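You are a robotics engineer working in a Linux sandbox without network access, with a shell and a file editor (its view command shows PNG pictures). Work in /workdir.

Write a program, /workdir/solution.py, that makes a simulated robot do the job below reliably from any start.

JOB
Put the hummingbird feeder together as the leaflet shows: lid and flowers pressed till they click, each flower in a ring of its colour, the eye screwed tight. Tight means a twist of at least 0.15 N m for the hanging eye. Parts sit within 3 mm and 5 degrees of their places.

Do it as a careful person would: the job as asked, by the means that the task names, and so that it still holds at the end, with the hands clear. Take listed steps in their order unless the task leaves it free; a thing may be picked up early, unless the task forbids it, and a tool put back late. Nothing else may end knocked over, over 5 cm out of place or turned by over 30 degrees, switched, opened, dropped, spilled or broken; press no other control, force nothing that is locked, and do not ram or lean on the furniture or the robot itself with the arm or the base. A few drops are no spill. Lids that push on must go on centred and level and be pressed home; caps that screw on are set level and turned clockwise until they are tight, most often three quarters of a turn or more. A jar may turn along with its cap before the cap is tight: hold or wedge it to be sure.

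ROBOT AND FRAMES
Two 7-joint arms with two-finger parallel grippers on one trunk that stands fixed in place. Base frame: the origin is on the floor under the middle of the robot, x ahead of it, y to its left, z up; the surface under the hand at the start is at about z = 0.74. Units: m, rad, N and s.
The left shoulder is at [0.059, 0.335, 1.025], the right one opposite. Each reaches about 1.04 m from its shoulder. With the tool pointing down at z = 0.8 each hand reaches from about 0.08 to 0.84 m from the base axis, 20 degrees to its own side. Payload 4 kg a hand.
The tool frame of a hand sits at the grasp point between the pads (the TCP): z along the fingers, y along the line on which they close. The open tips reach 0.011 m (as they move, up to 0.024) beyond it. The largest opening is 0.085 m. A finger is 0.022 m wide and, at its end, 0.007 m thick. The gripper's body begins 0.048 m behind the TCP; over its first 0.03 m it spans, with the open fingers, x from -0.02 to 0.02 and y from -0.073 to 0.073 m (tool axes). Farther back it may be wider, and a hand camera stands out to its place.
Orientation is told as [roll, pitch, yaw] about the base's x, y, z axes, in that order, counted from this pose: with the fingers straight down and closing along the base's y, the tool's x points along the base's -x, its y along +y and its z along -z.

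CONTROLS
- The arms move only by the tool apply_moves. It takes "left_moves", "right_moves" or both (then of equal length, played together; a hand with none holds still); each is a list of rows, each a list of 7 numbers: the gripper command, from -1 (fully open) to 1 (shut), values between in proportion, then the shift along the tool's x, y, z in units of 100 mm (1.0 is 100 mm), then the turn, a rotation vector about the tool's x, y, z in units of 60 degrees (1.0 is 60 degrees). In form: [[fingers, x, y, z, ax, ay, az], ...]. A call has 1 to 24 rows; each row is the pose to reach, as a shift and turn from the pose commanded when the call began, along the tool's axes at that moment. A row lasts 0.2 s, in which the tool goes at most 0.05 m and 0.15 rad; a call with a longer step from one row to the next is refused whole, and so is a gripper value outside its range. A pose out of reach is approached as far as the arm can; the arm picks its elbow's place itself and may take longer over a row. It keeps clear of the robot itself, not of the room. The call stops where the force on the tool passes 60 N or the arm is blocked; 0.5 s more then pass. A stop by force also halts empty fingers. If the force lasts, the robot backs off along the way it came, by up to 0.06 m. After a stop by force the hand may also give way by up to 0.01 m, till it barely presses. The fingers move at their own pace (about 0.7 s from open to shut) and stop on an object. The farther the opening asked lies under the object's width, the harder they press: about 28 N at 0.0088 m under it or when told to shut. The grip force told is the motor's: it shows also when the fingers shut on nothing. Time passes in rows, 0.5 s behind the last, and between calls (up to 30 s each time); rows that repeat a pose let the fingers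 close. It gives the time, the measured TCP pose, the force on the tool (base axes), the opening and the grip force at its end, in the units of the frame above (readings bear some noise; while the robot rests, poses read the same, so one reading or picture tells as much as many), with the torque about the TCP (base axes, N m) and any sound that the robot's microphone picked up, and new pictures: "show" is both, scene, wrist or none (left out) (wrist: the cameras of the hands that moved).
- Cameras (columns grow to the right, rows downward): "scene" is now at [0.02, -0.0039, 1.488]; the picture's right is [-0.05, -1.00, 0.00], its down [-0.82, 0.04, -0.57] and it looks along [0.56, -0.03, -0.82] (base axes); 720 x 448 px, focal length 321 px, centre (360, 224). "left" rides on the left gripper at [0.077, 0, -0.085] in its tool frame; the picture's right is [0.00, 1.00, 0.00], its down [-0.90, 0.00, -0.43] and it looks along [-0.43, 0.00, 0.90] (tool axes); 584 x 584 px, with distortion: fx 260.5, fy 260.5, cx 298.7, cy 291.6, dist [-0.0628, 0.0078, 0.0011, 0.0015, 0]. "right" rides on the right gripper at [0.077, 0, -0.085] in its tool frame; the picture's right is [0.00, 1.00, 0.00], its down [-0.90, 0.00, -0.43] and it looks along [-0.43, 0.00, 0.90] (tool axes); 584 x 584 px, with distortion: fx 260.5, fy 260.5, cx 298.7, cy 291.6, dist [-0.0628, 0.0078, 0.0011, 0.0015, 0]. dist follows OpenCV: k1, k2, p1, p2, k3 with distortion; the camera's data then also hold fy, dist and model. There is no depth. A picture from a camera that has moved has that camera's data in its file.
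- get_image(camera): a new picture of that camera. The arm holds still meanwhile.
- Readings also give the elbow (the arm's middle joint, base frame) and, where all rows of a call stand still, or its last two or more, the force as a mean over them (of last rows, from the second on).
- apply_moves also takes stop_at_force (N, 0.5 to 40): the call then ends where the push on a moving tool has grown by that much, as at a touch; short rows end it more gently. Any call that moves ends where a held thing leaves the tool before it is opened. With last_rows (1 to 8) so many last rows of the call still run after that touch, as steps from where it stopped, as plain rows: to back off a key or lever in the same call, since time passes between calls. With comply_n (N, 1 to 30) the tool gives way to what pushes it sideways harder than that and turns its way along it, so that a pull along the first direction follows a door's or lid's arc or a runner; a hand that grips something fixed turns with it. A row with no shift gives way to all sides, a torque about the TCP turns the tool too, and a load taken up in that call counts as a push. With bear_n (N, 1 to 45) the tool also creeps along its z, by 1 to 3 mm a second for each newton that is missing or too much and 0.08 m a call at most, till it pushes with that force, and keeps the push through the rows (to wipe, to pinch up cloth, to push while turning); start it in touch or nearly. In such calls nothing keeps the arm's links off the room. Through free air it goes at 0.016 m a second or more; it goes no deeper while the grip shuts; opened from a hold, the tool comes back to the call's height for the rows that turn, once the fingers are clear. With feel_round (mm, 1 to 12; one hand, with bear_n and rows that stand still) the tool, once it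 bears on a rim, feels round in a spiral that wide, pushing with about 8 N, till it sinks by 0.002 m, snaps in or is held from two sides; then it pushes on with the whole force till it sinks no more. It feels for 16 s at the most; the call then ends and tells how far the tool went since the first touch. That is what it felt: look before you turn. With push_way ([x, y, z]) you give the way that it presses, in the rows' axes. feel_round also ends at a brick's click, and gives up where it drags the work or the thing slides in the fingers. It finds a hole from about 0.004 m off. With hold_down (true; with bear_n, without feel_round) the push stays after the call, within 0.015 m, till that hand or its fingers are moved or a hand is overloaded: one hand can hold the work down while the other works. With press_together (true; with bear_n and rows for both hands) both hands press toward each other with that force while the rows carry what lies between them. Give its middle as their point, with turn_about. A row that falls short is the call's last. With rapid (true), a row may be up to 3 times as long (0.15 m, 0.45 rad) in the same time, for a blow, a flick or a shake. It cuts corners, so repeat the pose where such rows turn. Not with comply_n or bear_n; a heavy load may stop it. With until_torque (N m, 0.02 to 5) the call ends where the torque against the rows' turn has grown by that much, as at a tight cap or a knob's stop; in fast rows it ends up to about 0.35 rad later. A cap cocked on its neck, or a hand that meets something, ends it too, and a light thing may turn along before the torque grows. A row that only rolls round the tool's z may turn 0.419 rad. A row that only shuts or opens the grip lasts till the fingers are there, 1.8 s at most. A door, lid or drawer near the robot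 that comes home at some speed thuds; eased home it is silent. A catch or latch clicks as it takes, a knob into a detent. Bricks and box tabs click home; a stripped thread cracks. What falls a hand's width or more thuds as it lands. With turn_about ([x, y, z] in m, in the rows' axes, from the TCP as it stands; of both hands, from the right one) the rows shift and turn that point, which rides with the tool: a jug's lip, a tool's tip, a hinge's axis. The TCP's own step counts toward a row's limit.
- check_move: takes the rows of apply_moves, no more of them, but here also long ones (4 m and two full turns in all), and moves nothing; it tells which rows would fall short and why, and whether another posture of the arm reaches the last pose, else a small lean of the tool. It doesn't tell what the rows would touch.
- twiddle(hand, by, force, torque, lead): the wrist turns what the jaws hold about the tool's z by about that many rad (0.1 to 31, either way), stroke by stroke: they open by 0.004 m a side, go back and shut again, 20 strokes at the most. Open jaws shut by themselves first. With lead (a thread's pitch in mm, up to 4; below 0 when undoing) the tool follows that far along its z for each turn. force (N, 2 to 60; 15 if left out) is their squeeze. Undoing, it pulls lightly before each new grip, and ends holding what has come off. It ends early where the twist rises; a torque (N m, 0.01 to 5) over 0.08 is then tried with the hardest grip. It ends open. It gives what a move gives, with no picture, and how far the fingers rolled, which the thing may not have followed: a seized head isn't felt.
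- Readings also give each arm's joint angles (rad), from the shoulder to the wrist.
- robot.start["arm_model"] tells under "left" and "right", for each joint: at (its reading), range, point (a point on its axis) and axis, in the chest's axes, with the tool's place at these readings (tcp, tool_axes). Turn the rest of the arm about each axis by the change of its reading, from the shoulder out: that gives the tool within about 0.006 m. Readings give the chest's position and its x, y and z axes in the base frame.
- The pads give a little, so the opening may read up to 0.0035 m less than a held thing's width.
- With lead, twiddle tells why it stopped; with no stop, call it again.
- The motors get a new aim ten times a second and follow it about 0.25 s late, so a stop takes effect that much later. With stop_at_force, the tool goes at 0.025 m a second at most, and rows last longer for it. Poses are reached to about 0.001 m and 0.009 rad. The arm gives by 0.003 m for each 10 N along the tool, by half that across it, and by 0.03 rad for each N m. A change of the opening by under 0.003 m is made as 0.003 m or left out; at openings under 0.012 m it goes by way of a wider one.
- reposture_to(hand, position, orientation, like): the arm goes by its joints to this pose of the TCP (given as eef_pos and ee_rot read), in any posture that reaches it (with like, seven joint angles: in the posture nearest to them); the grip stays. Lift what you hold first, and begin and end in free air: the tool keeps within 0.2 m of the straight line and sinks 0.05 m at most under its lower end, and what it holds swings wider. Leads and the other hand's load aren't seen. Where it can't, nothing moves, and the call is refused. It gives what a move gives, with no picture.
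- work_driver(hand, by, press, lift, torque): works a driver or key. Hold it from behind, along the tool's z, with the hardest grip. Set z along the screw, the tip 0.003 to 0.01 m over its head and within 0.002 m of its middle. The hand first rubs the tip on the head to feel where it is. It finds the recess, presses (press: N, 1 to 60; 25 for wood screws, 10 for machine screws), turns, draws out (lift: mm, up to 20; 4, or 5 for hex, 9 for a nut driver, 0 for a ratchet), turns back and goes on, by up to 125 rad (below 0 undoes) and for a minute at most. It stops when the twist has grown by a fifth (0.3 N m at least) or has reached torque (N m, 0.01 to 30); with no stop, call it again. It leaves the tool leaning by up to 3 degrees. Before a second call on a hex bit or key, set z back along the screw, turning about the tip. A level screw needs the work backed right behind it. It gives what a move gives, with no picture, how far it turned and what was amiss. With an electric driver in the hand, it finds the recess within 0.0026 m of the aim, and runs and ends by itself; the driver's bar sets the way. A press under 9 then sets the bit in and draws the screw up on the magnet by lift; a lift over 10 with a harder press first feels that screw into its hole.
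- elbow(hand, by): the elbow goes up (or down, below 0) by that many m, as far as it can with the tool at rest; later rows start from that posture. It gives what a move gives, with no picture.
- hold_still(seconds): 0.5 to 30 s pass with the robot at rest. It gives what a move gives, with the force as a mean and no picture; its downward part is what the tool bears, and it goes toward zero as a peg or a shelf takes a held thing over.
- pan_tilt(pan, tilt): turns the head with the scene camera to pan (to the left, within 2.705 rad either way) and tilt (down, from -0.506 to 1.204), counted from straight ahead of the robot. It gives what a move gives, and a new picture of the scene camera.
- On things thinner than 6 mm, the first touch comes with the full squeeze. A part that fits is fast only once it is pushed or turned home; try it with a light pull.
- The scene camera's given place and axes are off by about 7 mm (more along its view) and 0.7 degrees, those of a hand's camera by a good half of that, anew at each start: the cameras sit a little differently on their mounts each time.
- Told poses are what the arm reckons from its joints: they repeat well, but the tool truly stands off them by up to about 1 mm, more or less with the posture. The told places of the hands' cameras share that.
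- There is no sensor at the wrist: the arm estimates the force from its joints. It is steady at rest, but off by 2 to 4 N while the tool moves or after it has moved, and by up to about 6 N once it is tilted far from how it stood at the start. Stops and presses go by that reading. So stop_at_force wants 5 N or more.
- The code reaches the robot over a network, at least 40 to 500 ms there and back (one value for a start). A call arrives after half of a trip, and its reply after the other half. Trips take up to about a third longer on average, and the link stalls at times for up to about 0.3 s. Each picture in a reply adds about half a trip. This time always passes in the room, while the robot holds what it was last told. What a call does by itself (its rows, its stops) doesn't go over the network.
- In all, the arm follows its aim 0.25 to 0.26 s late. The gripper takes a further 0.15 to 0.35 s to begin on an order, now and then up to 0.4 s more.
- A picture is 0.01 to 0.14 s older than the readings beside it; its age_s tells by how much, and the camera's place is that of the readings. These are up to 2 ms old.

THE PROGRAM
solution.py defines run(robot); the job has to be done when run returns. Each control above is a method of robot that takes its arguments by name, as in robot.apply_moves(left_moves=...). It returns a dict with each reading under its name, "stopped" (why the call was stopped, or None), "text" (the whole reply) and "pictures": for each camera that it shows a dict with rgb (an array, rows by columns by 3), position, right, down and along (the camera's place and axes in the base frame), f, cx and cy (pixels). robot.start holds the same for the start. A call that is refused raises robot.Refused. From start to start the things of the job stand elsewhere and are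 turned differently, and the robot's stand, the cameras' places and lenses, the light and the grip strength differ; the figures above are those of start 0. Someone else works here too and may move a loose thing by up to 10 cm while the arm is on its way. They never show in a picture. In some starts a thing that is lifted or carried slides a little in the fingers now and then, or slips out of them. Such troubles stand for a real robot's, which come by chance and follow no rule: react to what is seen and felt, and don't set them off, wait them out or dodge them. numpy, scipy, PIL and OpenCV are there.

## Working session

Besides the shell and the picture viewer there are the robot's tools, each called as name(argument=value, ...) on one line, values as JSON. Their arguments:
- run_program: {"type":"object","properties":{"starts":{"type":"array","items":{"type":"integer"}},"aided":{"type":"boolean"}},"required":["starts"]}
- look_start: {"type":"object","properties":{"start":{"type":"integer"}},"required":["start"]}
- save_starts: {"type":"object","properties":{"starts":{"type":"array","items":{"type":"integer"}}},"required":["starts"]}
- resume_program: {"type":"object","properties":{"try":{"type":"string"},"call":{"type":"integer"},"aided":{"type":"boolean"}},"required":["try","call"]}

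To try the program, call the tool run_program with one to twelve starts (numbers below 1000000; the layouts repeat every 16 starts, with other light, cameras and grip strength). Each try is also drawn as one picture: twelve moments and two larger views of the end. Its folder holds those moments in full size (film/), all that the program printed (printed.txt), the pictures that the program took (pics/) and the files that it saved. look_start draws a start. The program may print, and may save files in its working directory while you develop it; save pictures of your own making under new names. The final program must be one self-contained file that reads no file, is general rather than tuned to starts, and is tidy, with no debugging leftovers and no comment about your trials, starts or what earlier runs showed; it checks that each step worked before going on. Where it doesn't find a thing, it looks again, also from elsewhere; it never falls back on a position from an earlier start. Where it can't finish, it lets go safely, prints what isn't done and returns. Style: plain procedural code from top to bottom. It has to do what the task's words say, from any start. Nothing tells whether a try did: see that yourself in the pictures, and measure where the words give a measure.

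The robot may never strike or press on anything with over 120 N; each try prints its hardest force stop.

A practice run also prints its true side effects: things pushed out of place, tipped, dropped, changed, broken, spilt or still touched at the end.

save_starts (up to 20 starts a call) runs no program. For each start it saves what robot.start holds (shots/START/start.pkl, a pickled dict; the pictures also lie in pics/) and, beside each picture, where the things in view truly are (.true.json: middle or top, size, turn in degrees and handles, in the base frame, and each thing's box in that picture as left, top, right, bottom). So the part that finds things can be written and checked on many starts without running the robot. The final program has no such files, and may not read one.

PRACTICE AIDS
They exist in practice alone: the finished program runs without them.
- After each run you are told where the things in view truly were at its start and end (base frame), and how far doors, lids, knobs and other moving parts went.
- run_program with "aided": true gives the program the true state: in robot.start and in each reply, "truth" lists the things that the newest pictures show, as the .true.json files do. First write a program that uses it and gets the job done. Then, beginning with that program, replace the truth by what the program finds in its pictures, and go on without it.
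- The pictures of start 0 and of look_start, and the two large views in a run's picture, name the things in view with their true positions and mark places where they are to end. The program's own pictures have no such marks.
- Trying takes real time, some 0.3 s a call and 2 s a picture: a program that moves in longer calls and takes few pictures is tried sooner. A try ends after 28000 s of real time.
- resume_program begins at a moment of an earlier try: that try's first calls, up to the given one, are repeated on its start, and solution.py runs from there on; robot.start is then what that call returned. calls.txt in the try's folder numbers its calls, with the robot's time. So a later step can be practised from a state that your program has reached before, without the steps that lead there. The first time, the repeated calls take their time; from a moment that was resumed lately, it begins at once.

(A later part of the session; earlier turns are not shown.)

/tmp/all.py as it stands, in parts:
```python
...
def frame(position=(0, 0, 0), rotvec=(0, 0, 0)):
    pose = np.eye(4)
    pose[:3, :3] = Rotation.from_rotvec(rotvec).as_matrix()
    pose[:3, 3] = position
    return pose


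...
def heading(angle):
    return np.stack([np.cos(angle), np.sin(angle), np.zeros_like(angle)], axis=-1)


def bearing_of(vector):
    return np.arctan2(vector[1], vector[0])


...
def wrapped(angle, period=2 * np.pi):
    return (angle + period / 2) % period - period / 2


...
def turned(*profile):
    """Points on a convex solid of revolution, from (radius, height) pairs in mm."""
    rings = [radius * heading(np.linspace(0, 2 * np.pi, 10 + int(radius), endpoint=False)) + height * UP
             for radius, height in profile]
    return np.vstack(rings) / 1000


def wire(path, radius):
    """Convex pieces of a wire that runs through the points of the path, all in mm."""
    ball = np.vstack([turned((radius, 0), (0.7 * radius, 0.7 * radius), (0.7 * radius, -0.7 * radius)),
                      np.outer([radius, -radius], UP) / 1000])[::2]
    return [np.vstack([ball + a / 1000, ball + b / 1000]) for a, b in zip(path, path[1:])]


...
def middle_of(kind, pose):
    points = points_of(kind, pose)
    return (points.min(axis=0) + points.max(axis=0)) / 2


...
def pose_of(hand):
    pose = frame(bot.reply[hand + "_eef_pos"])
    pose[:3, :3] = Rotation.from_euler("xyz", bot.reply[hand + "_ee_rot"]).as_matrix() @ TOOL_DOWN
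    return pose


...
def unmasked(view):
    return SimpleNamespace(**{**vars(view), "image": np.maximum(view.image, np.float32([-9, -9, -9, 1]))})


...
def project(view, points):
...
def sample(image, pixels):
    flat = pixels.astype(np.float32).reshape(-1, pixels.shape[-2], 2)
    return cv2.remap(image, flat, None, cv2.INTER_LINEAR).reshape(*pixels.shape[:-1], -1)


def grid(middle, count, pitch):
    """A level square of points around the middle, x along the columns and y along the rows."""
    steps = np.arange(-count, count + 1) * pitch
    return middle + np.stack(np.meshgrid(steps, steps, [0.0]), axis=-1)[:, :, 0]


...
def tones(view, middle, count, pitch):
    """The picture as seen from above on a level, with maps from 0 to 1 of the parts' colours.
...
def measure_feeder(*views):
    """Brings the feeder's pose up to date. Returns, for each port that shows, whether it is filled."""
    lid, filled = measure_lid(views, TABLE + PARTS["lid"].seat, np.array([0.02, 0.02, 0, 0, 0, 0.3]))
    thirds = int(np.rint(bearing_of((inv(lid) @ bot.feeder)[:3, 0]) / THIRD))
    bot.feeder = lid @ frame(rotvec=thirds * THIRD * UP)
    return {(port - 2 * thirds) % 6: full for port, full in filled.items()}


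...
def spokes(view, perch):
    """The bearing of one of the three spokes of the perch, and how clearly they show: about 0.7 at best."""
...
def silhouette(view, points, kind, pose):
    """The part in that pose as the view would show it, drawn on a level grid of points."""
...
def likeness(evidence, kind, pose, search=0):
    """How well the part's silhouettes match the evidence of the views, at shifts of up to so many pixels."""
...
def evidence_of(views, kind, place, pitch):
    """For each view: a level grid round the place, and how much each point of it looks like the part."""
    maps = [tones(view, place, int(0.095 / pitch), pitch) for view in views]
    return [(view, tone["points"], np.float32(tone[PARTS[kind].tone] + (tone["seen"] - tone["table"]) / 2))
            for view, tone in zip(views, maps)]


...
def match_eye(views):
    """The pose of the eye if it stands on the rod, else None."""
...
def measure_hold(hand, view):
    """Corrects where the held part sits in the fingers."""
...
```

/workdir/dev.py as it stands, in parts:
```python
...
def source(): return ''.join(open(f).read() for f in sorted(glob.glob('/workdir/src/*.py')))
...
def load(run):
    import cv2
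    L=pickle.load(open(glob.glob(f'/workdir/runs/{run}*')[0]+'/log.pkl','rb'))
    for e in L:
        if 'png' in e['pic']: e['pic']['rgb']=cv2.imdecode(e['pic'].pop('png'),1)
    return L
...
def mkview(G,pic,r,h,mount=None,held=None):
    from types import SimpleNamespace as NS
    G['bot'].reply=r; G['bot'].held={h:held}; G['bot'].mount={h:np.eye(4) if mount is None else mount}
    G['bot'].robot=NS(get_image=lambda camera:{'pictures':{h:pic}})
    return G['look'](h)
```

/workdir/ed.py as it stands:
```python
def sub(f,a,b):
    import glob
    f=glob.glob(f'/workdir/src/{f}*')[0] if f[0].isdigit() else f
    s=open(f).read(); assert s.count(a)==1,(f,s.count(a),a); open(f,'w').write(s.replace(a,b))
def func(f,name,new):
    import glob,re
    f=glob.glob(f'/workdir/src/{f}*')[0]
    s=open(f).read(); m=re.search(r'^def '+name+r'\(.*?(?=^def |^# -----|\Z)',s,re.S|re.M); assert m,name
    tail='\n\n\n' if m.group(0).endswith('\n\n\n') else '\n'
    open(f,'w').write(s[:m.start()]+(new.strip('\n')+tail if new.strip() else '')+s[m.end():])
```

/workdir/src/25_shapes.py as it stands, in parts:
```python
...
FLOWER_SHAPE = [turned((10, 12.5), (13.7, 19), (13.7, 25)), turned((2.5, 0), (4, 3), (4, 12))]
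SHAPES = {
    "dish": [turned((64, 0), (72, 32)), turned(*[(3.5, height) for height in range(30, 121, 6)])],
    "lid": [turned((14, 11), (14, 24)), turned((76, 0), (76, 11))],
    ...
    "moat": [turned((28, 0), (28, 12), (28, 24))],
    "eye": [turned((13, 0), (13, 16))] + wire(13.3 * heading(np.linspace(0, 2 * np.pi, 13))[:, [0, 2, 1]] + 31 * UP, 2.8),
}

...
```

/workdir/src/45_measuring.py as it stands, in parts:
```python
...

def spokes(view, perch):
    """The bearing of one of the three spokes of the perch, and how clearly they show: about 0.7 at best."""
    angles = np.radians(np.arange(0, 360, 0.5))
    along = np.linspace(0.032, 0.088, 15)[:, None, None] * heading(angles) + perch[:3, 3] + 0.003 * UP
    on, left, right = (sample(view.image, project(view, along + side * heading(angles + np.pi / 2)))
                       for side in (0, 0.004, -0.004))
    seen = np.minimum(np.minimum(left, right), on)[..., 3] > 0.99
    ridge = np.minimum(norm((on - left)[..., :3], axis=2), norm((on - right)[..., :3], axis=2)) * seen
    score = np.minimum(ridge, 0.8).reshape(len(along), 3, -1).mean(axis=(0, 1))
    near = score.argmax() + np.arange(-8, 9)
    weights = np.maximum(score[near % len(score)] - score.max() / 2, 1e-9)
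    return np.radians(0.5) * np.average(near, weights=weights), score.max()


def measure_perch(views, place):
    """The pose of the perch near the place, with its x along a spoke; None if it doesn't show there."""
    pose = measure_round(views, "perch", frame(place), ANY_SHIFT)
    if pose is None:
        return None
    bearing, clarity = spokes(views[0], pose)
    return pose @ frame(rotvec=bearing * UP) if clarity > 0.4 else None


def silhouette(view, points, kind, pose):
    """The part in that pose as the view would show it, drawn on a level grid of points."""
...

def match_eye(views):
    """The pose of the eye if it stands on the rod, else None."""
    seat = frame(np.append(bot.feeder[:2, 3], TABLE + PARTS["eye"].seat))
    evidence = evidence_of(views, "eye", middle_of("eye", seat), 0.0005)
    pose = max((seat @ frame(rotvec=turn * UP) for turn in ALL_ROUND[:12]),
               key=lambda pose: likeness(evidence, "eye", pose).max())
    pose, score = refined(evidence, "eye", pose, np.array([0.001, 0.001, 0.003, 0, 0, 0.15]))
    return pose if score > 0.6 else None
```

```bash
cd /workdir && grep -v "match " runs/032_start2/printed.txt | cut -c1-200 | grep -n -i -E "trouble|==|press|REFUSED|CARRY|lower" | head -80
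```

```text
1:== #0 t=0 lid
12:  lower above 1.7
17:== #94 t=215 yellow flower
19:  examine False yellow flower at [ 0.526 -0.059  0.752] tilt 0 turn 0 | err [-84.3 -59.    0.5] true tilt 0 yaw 71.0
20:  examine False yellow flower at [ 0.436 -0.035  0.752] tilt 0 turn 0 | err [-174.3  -35.     0.5] true tilt 0 yaw 71.0
21:  examine True yellow flower at [ 0.609 -0.001  0.752] tilt 0 turn 0 | err [-0.8 -1.4  0.5] true tilt 0 yaw 71.0
23:  again yellow flower at [ 0.609 -0.002  0.752] tilt 0 turn 0 | err [-1.  -2.1  0.5] true tilt 0 yaw 71.0
25:  held yellow flower at [ 0.423 -0.022  0.892] tilt 0 turn 0 | err [-0.9 -1.8 -0.2] true tilt 2 yaw 72.0 moved [ 0.4 -1.3 -0. ]
28:  lower above 1.5
31:  on feeder yellow flower at [ 0.441 -0.034  0.777] tilt 0 turn 0 | err [ 0.4  0.3 -0. ] true tilt 0 yaw 72.0 000010
32:The yellow flower is in place.
33:== #178 t=382 yellow flower
34:  examine True yellow flower at [0.732 0.062 0.752] tilt 0 turn 0 | err [-0.9 -0.7  0.5] true tilt 0 yaw -79.0
36:  again yellow flower at [0.732 0.062 0.752] tilt 0 turn 0 | err [-0.9 -1.1  0.5] true tilt 0 yaw -79.0
39:Trouble: the yellow flower slipped out of the left hand.
40:== #199 t=426 yellow flower
43:  examine True yellow flower at [0.737 0.059 0.752] tilt 0 turn 0 | err [-0.7 -1.2  0.5] true tilt 0 yaw -95.0
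45:  again yellow flower at [0.737 0.058 0.752] tilt 0 turn 0 | err [-0.7 -1.8  0.5] true tilt 0 yaw -95.0
47:  held yellow flower at [0.516 0.081 0.892] tilt 0 turn -120 | err [-0.3 -0.5  0.4] true tilt 0 yaw 145.0 moved [-0.4 -1.2 -0. ]
50:  lower above 1.4
53:  on feeder yellow flower at [0.502 0.027 0.777] tilt 0 turn 0 | err [-0.3  0.4 -0. ] true tilt 0 yaw 145.0 001010
54:The yellow flower is in place.
55:== #278 t=600 yellow flower
56:  examine True yellow flower at [0.683 0.298 0.752] tilt 0 turn 0 | err [-0.9 -1.2  0.5] true tilt 0 yaw 151.0
58:  again yellow flower at [0.683 0.297 0.752] tilt 0 turn 0 | err [-0.7 -1.8  0.5] true tilt 0 yaw 151.0
60:  held yellow flower at [0.434 0.032 0.895] tilt 0 turn -45 | err [-2.  -1.2  0.8] true tilt 1 yaw 104.0 moved [-0.4 -1.3  0. ]
63:  lower above 1.3
66:  on feeder yellow flower at [ 0.527 -0.059  0.777] tilt 0 turn 0 | err [ 0.1  0.1 -0. ] true tilt 0 yaw 103.0 101010
67:The yellow flower is in place.
68:== #321 t=686 white flower
69:  examine True white flower at [0.587 0.102 0.752] tilt 0 turn 0 | err [-0.6 -0.9  0.5] true tilt 0 yaw -91.0
71:  again white flower at [0.587 0.101 0.752] tilt 0 turn 0 | err [-0.9 -1.7  0.5] true tilt 0 yaw -91.0
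73:  held white flower at [0.436 0.008 0.891] tilt 0 turn -45 | err [-1.3 -1.3  0.1] true tilt 2 yaw -136.0 moved [ 0.1 -1.8 -0. ]
76:  lower above 1.4
79:  on feeder white flower at [0.459 0.012 0.777] tilt 0 turn 0 | err [-0.4 -0.3 -0. ] true tilt 0 yaw -135.0 101110
80:The white flower is in place.
81:== #364 t=770 white flower
82:  examine True white flower at [0.669 0.055 0.752] tilt 0 turn 0 | err [-0.7 -1.4  0.5] true tilt 0 yaw 147.0
84:  again white flower at [0.67  0.056 0.752] tilt 0 turn 0 | err [-0.1 -0.5  0.5] true tilt 0 yaw 147.0
86:  held white flower at [ 0.492 -0.129  0.893] tilt 0 turn 89 | err [ 0.1 -1.2 -1.1] true tilt 1 yaw -124.0 moved [-0.3  0.6  0. ]
89:  lower above -0.7
92:  on feeder white flower at [ 0.48  -0.072  0.777] tilt 0 turn 0 | err [-0.2  0.1 -0. ] true tilt 0 yaw -124.0 101111
93:The white flower is in place.
94:== #406 t=857 white flower
95:  examine True white flower at [0.701 0.382 0.752] tilt 0 turn 0 | err [-1.  -0.9  0.5] true tilt 0 yaw 63.0
97:  again white flower at [0.701 0.382 0.752] tilt 0 turn 0 | err [-1.2 -1.3  0.5] true tilt 0 yaw 63.0
99:  held white flower at [0.55  0.007 0.891] tilt 0 turn -166 | err [0.1 0.1 0.6] true tilt 1 yaw -102.0 moved [-1.  -0.9 -0. ]
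102:  lower above 1.3
105:  on feeder white flower at [ 0.542 -0.012  0.777] tilt 0 turn 0 | err [ 0.1  0.2 -0. ] true tilt 0 yaw -102.0 111111
106:The white flower is in place.
107:== #449 t=941 perch
110:Trouble: the perch is no longer where it was.
111:== #464 t=974 perch
121:  lower above -0.3
123:Trouble: the perch doesn't sit right.
124:== #540 t=1142 perch
133:  lower above 1.5
136:== #607 t=1293 spacer
145:  lower above 69.1
150:== #645 t=1367 moat
159:  lower above 3.2
162:  press True
164:== #692 t=1456 eye
173:  lower above 5.0
```

```bash
cd /workdir && python - <<'E'
import cv2,numpy as np
from dev import load
ims=[]
for run,idx in (('032_start1',[68,69]),('032_start6',[124,125])):
    L=load(run)
    ims.append(np.hstack([L[i]['pic']['rgb'][::-1,::-1,::-1] for i in idx]))
cv2.imwrite('pics/a.png',np.vstack(ims))
E
grep -v "match " runs/032_start2/printed.txt | cut -c1-200 | sed -n '107,163p'
```

```text
== #449 t=941 perch
  examine True perch at [ 0.367 -0.266  0.747] tilt 0 turn 9 | err [ 0.1 -0.5  1. ] true tilt 0 yaw 99.0
  pick left b-51 l38
Trouble: the perch is no longer where it was.
== #464 t=974 perch
  survey  [('perch', 0.42, -0.22), ('spacer', 0.58, -0.48), ('eye', 0.76, -0.28), ('spacer', 0.64, -0.12), ('moat', 0.64, -0.22)]
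  on feeder False 111111
  examine True perch at [ 0.425 -0.224  0.747] tilt 0 turn 11 | err [-0.   0.1  1. ] true tilt 0 yaw 101.0
  pick left b-49 l38
  again perch at [ 0.424 -0.224  0.747] tilt 0 turn 11 | err [-0.7 -0.4  1. ] true tilt 0 yaw 101.0
  width 0.0387
  held perch at [0.466 0.082 0.9  ] tilt 0 turn -16 | err [-0.6 -0.3  0.8] true tilt 1 yaw 69.0 moved [-1.5  2.2  0. ]
  aim left b-75 l38 lid at [ 0.493 -0.025  0.778] tilt 0 turn -46 | err [-0.6 -0.8  0. ] true tilt 0 yaw 74.0
    #530 1121.8 apply l p [0.4927, -0.0178, 0.8025] F [-1.5, 1.6, 2.0] w 0.0387 39.0 {'stop_at_force': 7} stopped in row 7 (left hand): FORCE 
  lower above -0.3
  on feeder perch at [ 0.494 -0.024  0.784] tilt 0 turn 99 | err [ 0.1 -0.1  2.1] true tilt 0 yaw 69.0 111111
Trouble: the perch doesn't sit right.
== #540 t=1142 perch
  survey  [('perch', 0.49, -0.0), ('spacer', 0.5, -0.44), ('spacer', 0.58, -0.48), ('eye', 0.76, -0.28), ('spacer', 0.64, -0.11), ('moat', 0.64, -0.21)]
  on feeder perch at [ 0.494 -0.024  0.785] tilt 0 turn 99 | err [ 0.2 -0.1  2.5] true tilt 0 yaw 69.0 111111
  pick left b-80 l38
  again perch at [ 0.493 -0.025  0.785] tilt 0 turn 99 | err [-0.6 -0.9  2.5] true tilt 0 yaw 69.0
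  width 0.0387
  held perch at [0.468 0.079 0.899] tilt 0 turn 104 | err [-0.5 -0.4  2.4] true tilt 0 yaw 74.0 moved [-0.6 -0.8  0. ]
  aim left b-75 l38 lid at [ 0.494 -0.025  0.778] tilt 0 turn -46 | err [-0.4 -1.2  0. ] true tilt 0 yaw 74.0
    #597 1271.2 apply l p [0.4921, -0.0152, 0.8052] F [-2.0, -0.5, 1.6] w 0.0387 39.9 {'stop_at_force': 7} stopped in row 7 (left hand): FORCE 
  lower above 1.5
  on feeder perch at [ 0.494 -0.025  0.785] tilt 0 turn 104 | err [-0.6  0.5  2.9] true tilt 0 yaw 74.0 111111
The perch is in place.
== #607 t=1293 spacer
  examine True spacer at [ 0.642 -0.112  0.758] tilt 0 turn 0 | err [-0.4  0.2  0.5] true tilt 0 yaw -8.0
  pick right b-15 l38
  again spacer at [ 0.642 -0.112  0.758] tilt 0 turn 0 | err [-0.3  0.5  0.5] true tilt 0 yaw -8.0
  width 0.0176
  held spacer at [0.392 0.006 0.895] tilt 0 turn -1 | err [-0.6  0.7 -0. ] true tilt 0 yaw 10.0 moved [-0.5 -0.   0. ]
  aim right b-16 l38 lid at [ 0.495 -0.024  0.778] tilt 0 turn -46 | err [0.6 0.3 0. ] true tilt 0 yaw 74.0
    #633 1337.0 apply r p [0.4839, -0.0208, 0.901] F [-0.7, -0.8, 0.9] w 0.0167 39.8 {'stop_at_force': 7} stopped in row 4 (right hand): FORCE 
    #634 1338.3 apply r p [0.4843, -0.0211, 0.9015] F [0.6, 0.8, -0.5] w 0.0167 39.9 {'stop_at_force': 7} stopped in row 3 (right hand): FORCE 
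  lower above 69.1
    #635 1346.0 apply r p [0.4831, -0.0199, 0.8323] F [0.8, 0.5, 1.0] w 0.0167 39.5 {'bear_n': 8, 'feel_round': 4} stopped in row 4 (right hand): it sank and bears again, or is held from two sides {'t
    #636 1347.3 apply r p [0.4832, -0.0195, 0.8323] F [0.3, -0.7, 1.2] w 0.0167 40.2 {'stop_at_force': 7} stopped in row 3 (right hand): FORCE 
  on feeder spacer at [ 0.494 -0.023  0.81 ] tilt 0 turn 0 | err [-0.6 -0.4  1.8] true tilt 0 yaw 10.0 111111
The spacer is in place.
== #645 t=1367 moat
  examine True moat at [ 0.641 -0.214  0.755] tilt 0 turn 0 | err [ 0.4 -0.4  2.9] true tilt 0 yaw -129.0
  pick right b-30 l38
  again moat at [ 0.641 -0.214  0.755] tilt 0 turn 0 | err [ 0.4 -0.4  2.9] true tilt 0 yaw -129.0
  width 0.0552
  held moat at [0.389 0.006 0.901] tilt 0 turn 14 | err [-0.9  0.8  2.3] true tilt 0 yaw -115.0 moved [-0.3  0.5  0. ]
  aim right b-15 l38 lid at [ 0.496 -0.023  0.778] tilt 0 turn -46 | err [1.6 0.6 0. ] true tilt 0 yaw 74.0
    #673 1416.1 apply r p [0.4878, -0.0218, 0.8584] F [0.2, 1.2, 0.3] w 0.0552 39.3 {'stop_at_force': 7} stopped in row 10 (right hand): FORCE 
    #674 1417.3 apply r p [0.4878, -0.0216, 0.8585] F [1.5, 0.2, -0.2] w 0.0552 39.4 {'stop_at_force': 7} stopped in row 3 (right hand): FORCE 
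  lower above 3.2
  on feeder moat at [ 0.495 -0.024  0.839] tilt 0 turn 0 | err [ 0.4 -0.1  2.1] true tilt 0 yaw -116.0 111111
    #691 1454.7 apply r p [0.4986, -0.0239, 0.8733] F [-1.5, 0.4, 1.4] w 0.0493 0.0 {'stop_at_force': 7} stopped in row 7 (right hand): FORCE 
  press True
The moat is in place.
```

View /workdir/pics/a.png

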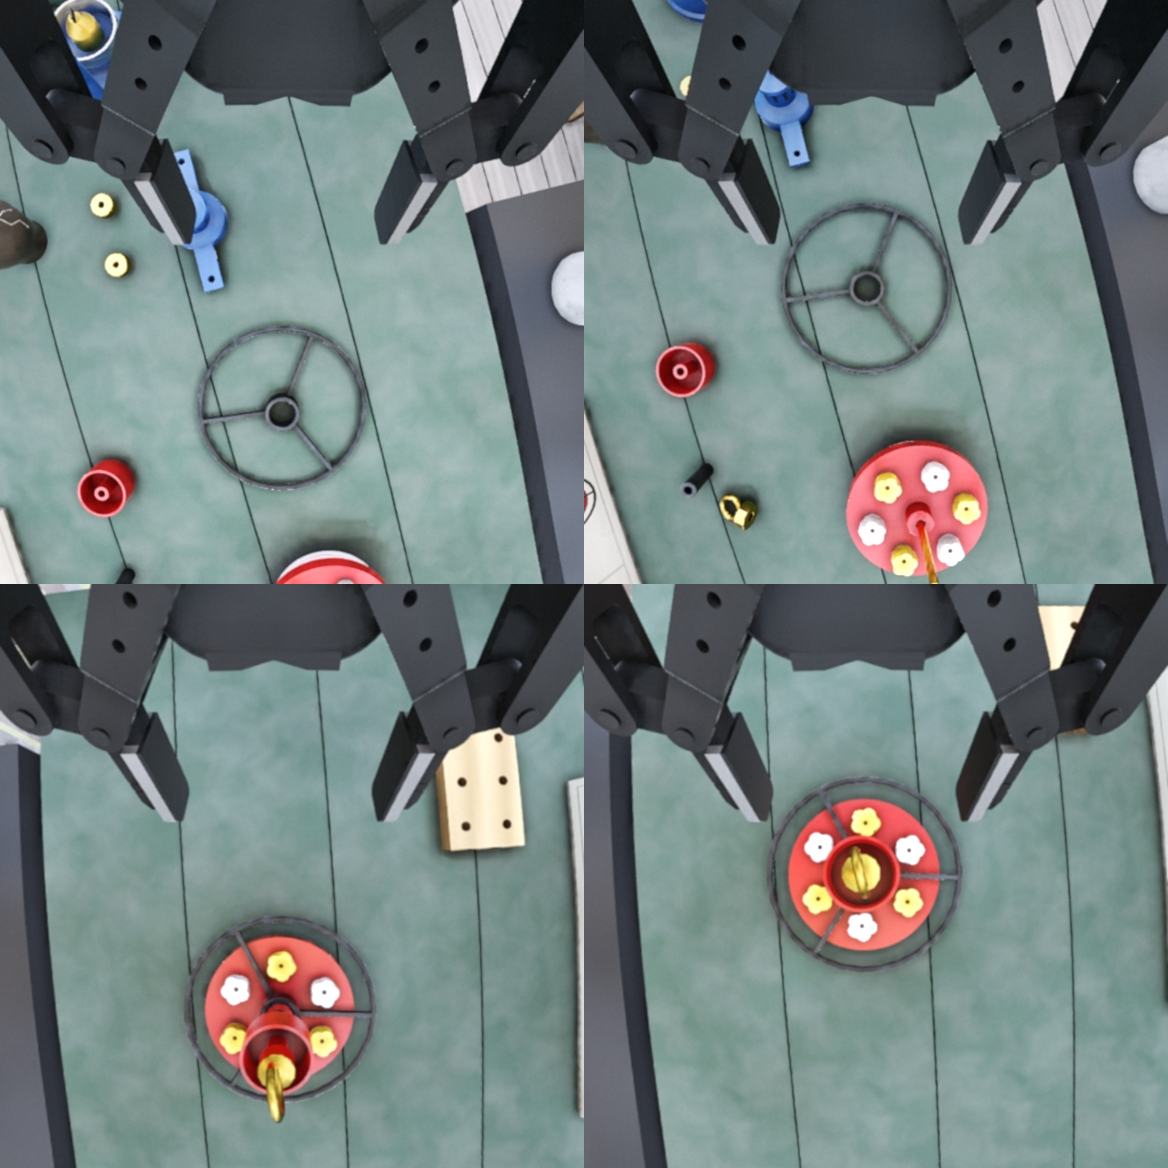

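```bash
cd /workdir && cat > t_spokes.py <<'E'
import sys
exec(open('dev.py').read()); exec(source())
G=globals()
def views_at(L,i): return [mkview(G,x['pic'],x['r'],x['h'],x['mount']) for x in (L[i+1],L[i])]
def tr(e,name): return [t for t in e['truth'] or [] if t['name']==name]
for run in eval(sys.argv[1]):
  L=load(run); out=[]
  for i,e in enumerate(L[:-1]):
    if not (L[i+1]['tag']==e['tag'] and L[i+1]['n']==e['n']+2): continue
    if e['tag']=='examine perch':
        t=tr(L[i+1],'perch ring')
        if not t: continue
        v=views_at(L,i); p=frame(np.array(t[0]['centre'])-0.007*UP)
        b,c=spokes(v[0],p); out.append('T%.2f/%.1f'%(c,wrapped(np.degrees(b)-t[0]['yaw']-30,120)))
    if e['tag'].startswith('confirm'):
        l=tr(L[i+1],'red feeder lid'); t=tr(L[i+1],'perch ring')
        if not l: continue
        v=views_at(L,i); p=frame(np.append(l[0]['centre'][:2],TABLE+PARTS['perch'].seat))
        on=t and t[0]['centre'][2]>0.77
        b,c=spokes(v[0],p); out.append('F%.2f/%.1f'%(c,wrapped(np.degrees(b)-t[0]['yaw']-30,120)) if on else '-%.2f'%c)
  print(run,*out)
E
python t_spokes.py "['031_start%d'%i for i in range(1,9)]+['032_start%d'%i for i in (1,2,5,6)]"
```

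```text
031_start1
031_start2 -0.28 -0.25 -0.28 -0.35 -0.32
031_start3 -0.23 -0.23 -0.21 -0.24 -0.22 -0.21 -0.26 T0.58/1.1 F0.46/-0.0 F0.50/0.0 F0.60/0.6
031_start4 -0.27 -0.27 -0.28 -0.34 -0.31 -0.29 -0.31 T0.44/0.2 F0.55/-0.4 F0.52/-1.1 F0.49/-0.9
031_start5 -0.25 -0.25 -0.25 -0.28 -0.29 -0.28 -0.32 T0.36/0.1 F0.71/-0.3 F0.72/-0.2 F0.48/0.1
031_start6 -0.22 -0.26 -0.30 -0.38 -0.36 -0.35 -0.33
031_start7 -0.22 -0.22 -0.26 -0.33
031_start8 -0.23 -0.24 -0.25 -0.26 -0.32 -0.31 -0.29 T0.56/-0.7 F0.59/-0.3 F0.66/-0.4 F0.55/-0.3
032_start1 -0.21 -0.24 -0.29 -0.37 -0.36 -0.34 -0.34 T0.33/-6.6 T0.34/-6.5 T0.31/0.0 -0.32 T0.34/-6.3 T0.32/-4.5 T0.31/0.3 -0.34 T0.31/0.1 T0.34/-6.5 T0.33/-6.4
032_start2 -0.26 -0.25 -0.28 -0.24 -0.26 -0.32 -0.29 -0.30 -0.31 T0.39/-0.3 -0.32 -0.31 T0.47/-0.1 F0.75/0.2 F0.58/0.7 F0.71/0.1 F0.62/0.4 F0.65/0.3 F0.55/0.2 F0.51/-0.1
032_start5 -0.24 -0.24 -0.25 -0.31 -0.31 -0.31 -0.32 -0.31 T0.35/0.0 T0.41/0.0 F0.56/-0.8 F0.54/-0.6 F0.49/-0.6 F0.44/0.1
032_start6 -0.25 -0.26 -0.29 -0.35 -0.36 -0.34 -0.35 T0.43/0.1 F0.64/0.6 F0.57/1.7 F0.57/1.6 F0.57/1.5 F0.59/1.2 F0.60/1.7 F0.52/-0.0 F0.60/0.3 F0.57/0.4 F0.53/0.3
```

```bash
cd /workdir && cat > t_eye.py <<'E'
import sys
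exec(open('dev.py').read()); exec(source())
G=globals()
def views_at(L,i): return [mkview(G,x['pic'],x['r'],x['h'],x['mount']) for x in (L[i+1],L[i])]
def tr(e,name): return [t for t in e['truth'] or [] if t['name']==name]
_ref=refined
def refined(*a):
    r=_ref(*a); G['SC']=r; return r
ims=[]
for run in eval(sys.argv[1]):
  L=load(run); out=[]
  for i,e in enumerate(L[:-1]):
    if not (L[i+1]['tag']==e['tag'] and L[i+1]['n']==e['n']+2): continue
    if e['tag'] in('confirm eye','confirm moat'):
        v=views_at(L,i); bot.feeder=e['feeder']; measure_feeder(v[0])
        t=tr(L[i+1],'hanging eye'); on=t and t[0]['centre'][2]>0.85
        r=match_eye(v); out.append(('ON' if on else 'off',round(float(SC[1]),2),round(float(SC[0][2,3]),4),*([round(wrapped(np.degrees(bearing_of(SC[0][:3,0]))-t[0]['yaw'],180))] if on else [])))
        if on:
            seat = frame(np.append(bot.feeder[:2, 3], TABLE + PARTS["eye"].seat))
            row=[]
            for view,pts,sh in evidence_of(v,'eye',middle_of('eye',seat),0.0005):
                m=tones(view,middle_of('eye',seat),190,0.0005)
                im=sample(view.image,project(view,pts))[...,:3]; im=(290*np.exp(im)-10)/(1+np.exp(im))
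                row+= [im[130:250,130:250,::-1]]+[np.dstack([x[130:250,130:250]*255]*3) for x in (sh,m['yellow'],silhouette(view,pts,'eye',SC[0]))]
            ims.append(np.hstack(row))
  print(run,*out)
cv2.imwrite('pics/a.png',np.clip(np.vstack(ims),0,255).astype(np.uint8))
E
python t_eye.py "['031_start%d'%i for i in (3,4,8)]+['032_start%d'%i for i in (2,5,6)]"
```

```text
031_start3 ('off', 0.18, 0.8527)
031_start4 ('off', 0.17, 0.8521)
031_start8 ('off', 0.16, 0.8569)
032_start2 ('off', 0.17, 0.8596) ('ON', 0.66, 0.8494, -1)
032_start5 ('off', 0.14, 0.8575) ('ON', 0.65, 0.8474, 0)
032_start6 ('off', 0.11, 0.8653) ('ON', 0.56, 0.8585, -9) ('ON', 0.56, 0.8597, -11) ('ON', 0.56, 0.8598, -12)
```

View /workdir/pics/a.png

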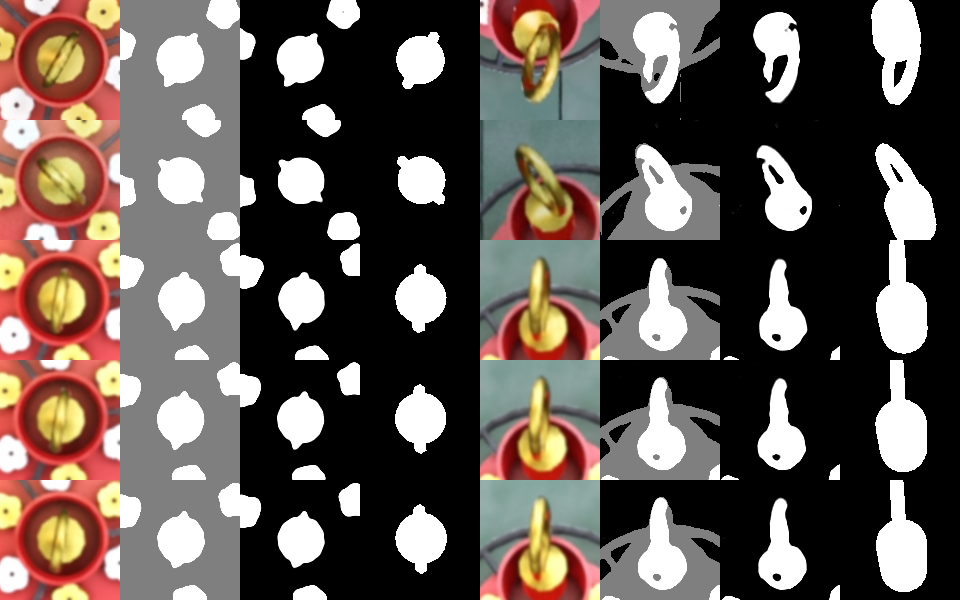

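```bash
cd /workdir && cat > t_spokes_data.py <<'E'
import sys
exec(open('dev.py').read()); exec(source())
G=globals()
def tr(e,name): return [t for t in e['truth'] or [] if t['name']==name]
D=[]
for run in eval(sys.argv[1]):
  L=load(run)
  for i,e in enumerate(L[:-1]):
    if not (L[i+1]['tag']==e['tag'] and L[i+1]['n']==e['n']+2): continue
    x=L[i+1]; t=tr(x,'perch ring'); l=tr(x,'red feeder lid')
    if e['tag']=='examine perch' and t:
        D.append((run,'T',mkview(G,x['pic'],x['r'],x['h'],x['mount']),frame(np.array(t[0]['centre'])-0.006*UP),t[0]['yaw']+30))
    if e['tag'].startswith('confirm') and l:
        on=t and t[0]['centre'][2]>0.77
        D.append((run,'F' if on else '-',mkview(G,x['pic'],x['r'],x['h'],x['mount']),frame(np.append(l[0]['centre'][:2],TABLE+PARTS['perch'].seat)),t[0]['yaw']+30 if on else 0))
pickle.dump(D,open('/tmp/spokes.pkl','wb'))
ims=[]
for run,k,v,p,y in [d for d in D if d[1]=='T'][::2][:12]:
    im=sample(v.image,project(v,grid(p[:3,3]+0.003*UP,140,0.00075)))[...,:3]; ims.append(((290*np.exp(im)-10)/(1+np.exp(im)))[...,::-1])
while len(ims)%4: ims.append(ims[0]*0)
cv2.imwrite('pics/a.png',np.vstack([np.hstack(ims[i:i+4]) for i in range(0,len(ims),4)]).clip(0,255).astype(np.uint8))
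E
python t_spokes_data.py "['031_start%d'%i for i in range(2,9)]+['032_start%d'%i for i in (1,2,5,6)]"
cat > t_spokes2.py <<'E'
exec(open('dev.py').read()); exec(source())
D=pickle.load(open('/tmp/spokes.pkl','rb'))
def spk(view,perch,side=0.006,chroma=2.0,how='med',cap=0.8):
    angles = np.radians(np.arange(0, 360, 0.5))
    along = np.linspace(0.034, 0.088, 19)[:, None, None] * heading(angles) + perch[:3, 3] + 0.003 * UP
    S=lambda s: sample(view.image, project(view, along + s * heading(angles + np.pi / 2)))
    on=(S(0)+S(0.0012)+S(-0.0012))/3; left,right=S(side),S(-side)
    seen = np.minimum(np.minimum(left, right), on)[..., 3] > 0.99
    M=np.array([[1/3,1/3,1/3],[chroma,-chroma,0],[0,chroma,-chroma]]).T
    a,b=(on-left)[...,:3]@M,(on-right)[...,:3]@M
    ridge=np.sqrt(np.maximum(np.sum(a*b,axis=2),0))*seen
    ridge=np.minimum(ridge,cap)
    per=(np.median(ridge,axis=0) if how=='med' else ridge.mean(axis=0) if how=='mean' else np.percentile(ridge,35,axis=0)).reshape(3,-1)
    score=per.prod(axis=0)**(1/3)
    near = score.argmax() + np.arange(-8, 9)
    weights = np.maximum(score[near % len(score)] - score.max() / 2, 1e-9)
    return np.radians(0.5) * np.average(near, weights=weights), score.max()
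for kw in [dict(side=s,chroma=c,how=h) for s in(0.005,0.007) for c in (1,2.5) for h in('med','mean','p35')]:
    R=[(k,*spk(v,p,**kw),y) for run,k,v,p,y in D]
    o=''
    for kk in 'TF-':
        c=np.array([r[2] for r in R if r[0]==kk]); e=np.array([wrapped(np.degrees(r[1])-r[3],120) for r in R if r[0]==kk])
        o+=f' {kk} {c.min():.2f}-{c.max():.2f}'+(f' err {np.abs(e).max():.1f} {e.std():.2f}' if kk!='-' else '')
    print(kw,o)
E
python t_spokes2.py
```

```text
{'side': 0.005, 'chroma': 1, 'how': 'med'}  T 0.23-0.31 err 1.4 0.35 F 0.62-0.80 err 0.8 0.36 - 0.00-0.12
{'side': 0.005, 'chroma': 1, 'how': 'mean'}  T 0.26-0.35 err 0.8 0.22 F 0.50-0.70 err 0.8 0.37 - 0.13-0.28
{'side': 0.005, 'chroma': 1, 'how': 'p35'}  T 0.22-0.29 err 0.6 0.22 F 0.36-0.80 err 0.7 0.35 - 0.00-0.05
{'side': 0.005, 'chroma': 2.5, 'how': 'med'}  T 0.56-0.65 err 0.6 0.22 F 0.80-0.80 err 0.8 0.37 - 0.00-0.26
{'side': 0.005, 'chroma': 2.5, 'how': 'mean'}  T 0.56-0.67 err 0.6 0.22 F 0.64-0.77 err 0.7 0.37 - 0.19-0.36
{'side': 0.005, 'chroma': 2.5, 'how': 'p35'}  T 0.54-0.64 err 0.6 0.22 F 0.64-0.80 err 0.8 0.38 - 0.00-0.10
{'side': 0.007, 'chroma': 1, 'how': 'med'}  T 0.26-0.32 err 0.6 0.19 F 0.67-0.80 err 0.7 0.35 - 0.06-0.22
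{'side': 0.007, 'chroma': 1, 'how': 'mean'}  T 0.27-0.35 err 0.6 0.22 F 0.57-0.70 err 0.6 0.34 - 0.21-0.34
{'side': 0.007, 'chroma': 1, 'how': 'p35'}  T 0.25-0.31 err 0.6 0.21 F 0.42-0.80 err 0.6 0.32 - 0.00-0.12
{'side': 0.007, 'chroma': 2.5, 'how': 'med'}  T 0.63-0.73 err 0.7 0.24 F 0.80-0.80 err 1.1 0.40 - 0.12-0.47
{'side': 0.007, 'chroma': 2.5, 'how': 'mean'}  T 0.64-0.73 err 0.7 0.23 F 0.66-0.77 err 0.6 0.35 - 0.28-0.44
{'side': 0.007, 'chroma': 2.5, 'how': 'p35'}  T 0.61-0.72 err 0.7 0.24 F 0.68-0.80 err 0.7 0.38 - 0.00-0.25
```

View /workdir/pics/a.png

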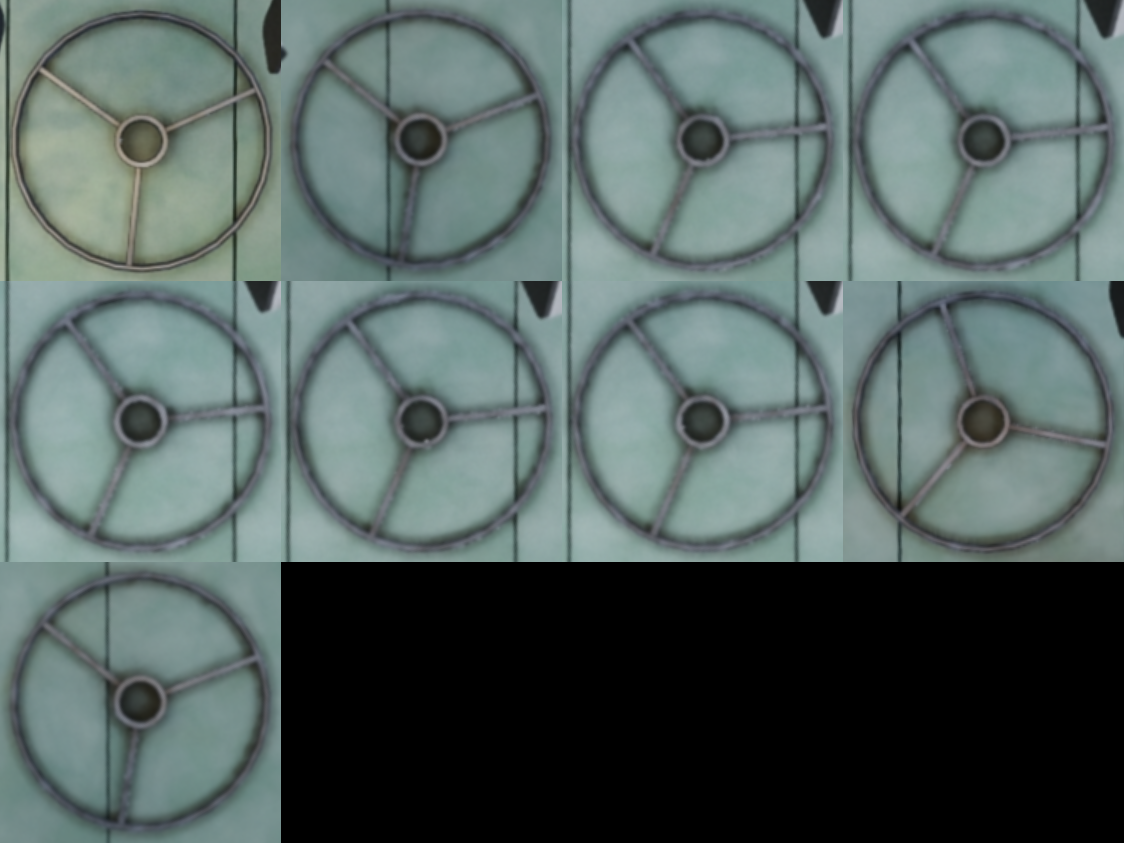

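```bash
cd /workdir && python - <<'E'
from ed import *
func('45','spokes','''
def spokes(view, perch):
    """The bearing of one of the three spokes of the perch, and how clearly two of them show: 0.8 at best.
    They can be as light as what lies behind them, so hue counts for more than brightness."""
    angles = np.radians(np.arange(0, 360, 0.5))
    along = np.linspace(0.034, 0.088, 19)[:, None, None] * heading(angles) + perch[:3, 3] + 0.003 * UP
    strips = np.array([sample(view.image, project(view, along + side * heading(angles + np.pi / 2)))
                       for side in (-0.005, -0.0012, 0, 0.0012, 0.005)])
    colours = strips[..., :3] @ np.array([[1 / 3, 2.5, 0], [1 / 3, -2.5, 2.5], [1 / 3, 0, -2.5]])
    left, right = colours[1:4].mean(axis=0) - colours[[0, 4]]
    ridge = np.sqrt(np.clip(np.sum(left * right, axis=2), 0, 0.64)) * (strips[..., 3].min(axis=0) > 0.99)
    score = np.median(np.percentile(ridge, 35, axis=0).reshape(3, -1), axis=0)
    near = score.argmax() + np.arange(-8, 9)
    weights = np.maximum(score[near % len(score)] - score.max() / 2, 1e-9)
    return np.radians(0.5) * np.average(near, weights=weights), score.max()
''')
sub('45','if clarity > 0.4 else None\n\n\ndef silh','if clarity > 0.3 else None\n\n\ndef silh')
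sub('25','''    "eye": [turned((13, 0), (13, 16))] + wire(13.3 * heading(np.linspace(0, 2 * np.pi, 13))[:, [0, 2, 1]] + 31 * UP, 2.8),
''','''    "eye": [turned((13, 0), (13, 16))] + EYE_LOOP,
    "eye's top": [turned((13, 15), (13, 16))] + EYE_LOOP,
''')
sub('25','''SHAPES = {
''','''EYE_LOOP = wire(13.3 * heading(np.linspace(0, 2 * np.pi, 13))[:, [0, 2, 1]] + 31 * UP, 2.8)
SHAPES = {
''')
func('45','match_eye','''
def match_eye(views):
    """The pose of the eye if it stands on the rod, else None. Its sides mirror the moat, so only its top counts."""
    seat = frame(np.append(bot.feeder[:2, 3], TABLE + PARTS["eye"].seat))
    evidence = evidence_of(views, "eye", middle_of("eye", seat), 0.0005)
    pose = max((seat @ frame(rotvec=turn * UP) for turn in ALL_ROUND[:12]),
               key=lambda pose: likeness(evidence, "eye's top", pose).max())
    pose, score = refined(evidence, "eye's top", pose, np.array([0.001, 0.001, 0.003, 0, 0, 0.15]))
    return pose if score > 0.45 else None
''')
E
python t_spokes.py "['031_start%d'%i for i in range(2,9)]+['032_start%d'%i for i in (1,2,5,6)]"
sed -i "s/silhouette(view,pts,'eye',SC/silhouette(view,pts,\"eye's top\",SC/; s/\*(\[round(wrapped/*([round(t[0]['centre'][2]-0.0235,4),round(wrapped/" t_eye.py
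python t_eye.py "['031_start%d'%i for i in (3,4,8)]+['032_start%d'%i for i in (2,5,6)]"
cat > t_heldperch.py <<'E'
import sys
exec(open('dev.py').read()); exec(source())
G=globals(); ims=[]
for run in eval(sys.argv[1]):
  for e in load(run):
    if e['tag']=='aim perch':
        v=mkview(G,e['pic'],e['r'],e['h'],e['mount'],e['held']); h=e['h']
        measure_hold(h,v); p=pose_of(h)@bot.held[h].pose
        t=[t for t in e['truth'] if t['name']=='perch ring'][0]
        b,c=spokes(unmasked(v),p)
        print(run,'clar %.2f err %.1f was %.1f'%(c,wrapped(np.degrees(b)-t['yaw']-30,120),wrapped(np.degrees(bearing_of(p[:3,0]))-t['yaw']-30,120)),t['tilt'])
        ims.append(e['pic']['rgb'][::-1,::-1,::-1])
cv2.imwrite('pics/a.png',np.vstack([np.hstack(ims[:2]),np.hstack(ims[-2:])]))
E
python t_heldperch.py "['031_start%d'%i for i in (3,4,5,8)]+['032_start%d'%i for i in (2,5,6)]"
```

```text
031_start2 -0.08 -0.04 -0.07 -0.09 -0.11
031_start3 -0.00 -0.01 -0.01 -0.01 -0.03 -0.03 -0.03 T0.64/0.6 F0.80/0.2 F0.80/0.6 F0.80/-0.2
031_start4 -0.05 -0.07 -0.01 -0.03 -0.03 -0.04 -0.03 T0.58/-0.3 F0.80/-0.8 F0.80/-0.8 F0.71/-1.1
031_start5 -0.07 -0.07 -0.09 -0.04 -0.09 -0.08 -0.06 T0.55/0.4 F0.80/-0.2 F0.80/-0.3 F0.71/-0.2
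031_start6 -0.04 -0.05 -0.05 -0.07 -0.09 -0.07 -0.12
031_start7 -0.05 -0.06 -0.02 -0.09
031_start8 -0.05 -0.06 -0.04 -0.07 -0.03 -0.02 -0.06 T0.59/-0.4 F0.80/0.2 F0.80/0.1 F0.80/-0.2
032_start1 -0.05 -0.03 -0.06 -0.06 -0.03 -0.05 -0.04 T0.54/-0.2 T0.56/-0.0 T0.55/-0.2 -0.04 T0.55/-0.1 T0.57/-0.2 T0.55/-0.2 -0.09 T0.56/-0.1 T0.57/-0.2 T0.54/-0.2
032_start2 -0.06 -0.04 -0.09 -0.04 -0.03 -0.05 -0.05 -0.06 -0.06 T0.59/-0.2 -0.11 -0.05 T0.66/-0.1 F0.80/-0.1 F0.80/0.7 F0.80/0.0 F0.80/-0.3 F0.80/-0.2 F0.80/-0.2 F0.80/-0.3
032_start5 -0.10 -0.08 -0.06 -0.08 -0.10 -0.06 -0.07 -0.09 T0.57/0.3 T0.57/0.2 F0.80/-0.8 F0.80/-0.8 F0.80/-0.4 F0.80/-0.3
032_start6 -0.07 -0.05 -0.08 -0.04 -0.09 -0.05 -0.11 T0.60/0.1 F0.80/0.7 F0.80/0.7 F0.80/0.7 F0.80/0.7 F0.80/0.7 F0.80/0.7 F0.78/0.2 F0.71/0.8 F0.80/0.7 F0.70/0.7
031_start3 ('off', 0.16, 0.8489)
031_start4 ('off', 0.35, 0.8767)
031_start8 ('off', 0.15, 0.847)
032_start2 ('off', 0.18, 0.8467) ('ON', 0.75, 0.8489, 0.8485, 0)
032_start5 ('off', 0.15, 0.8513) ('ON', 0.72, 0.8498, 0.8495, 4)
032_start6 ('off', 0.13, 0.8591) ('ON', 0.71, 0.8482, 0.8495, -3) ('ON', 0.71, 0.849, 0.8495, 0) ('ON', 0.71, 0.8484, 0.8495, 0)
031_start3 clar 0.67 err 0.5 was 0.9 0
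031_start4 clar 0.80 err -0.0 was -0.1 0
031_start5 clar 0.72 err 0.3 was 0.7 0
031_start8 clar 0.71 err 0.1 was -0.2 0
032_start2 clar 0.79 err 0.4 was 5.2 1
032_start2 clar 0.80 err 0.1 was -0.0 0
032_start5 clar 0.73 err -0.2 was -0.9 0
032_start6 clar 0.79 err -0.5 was -0.3 0
```

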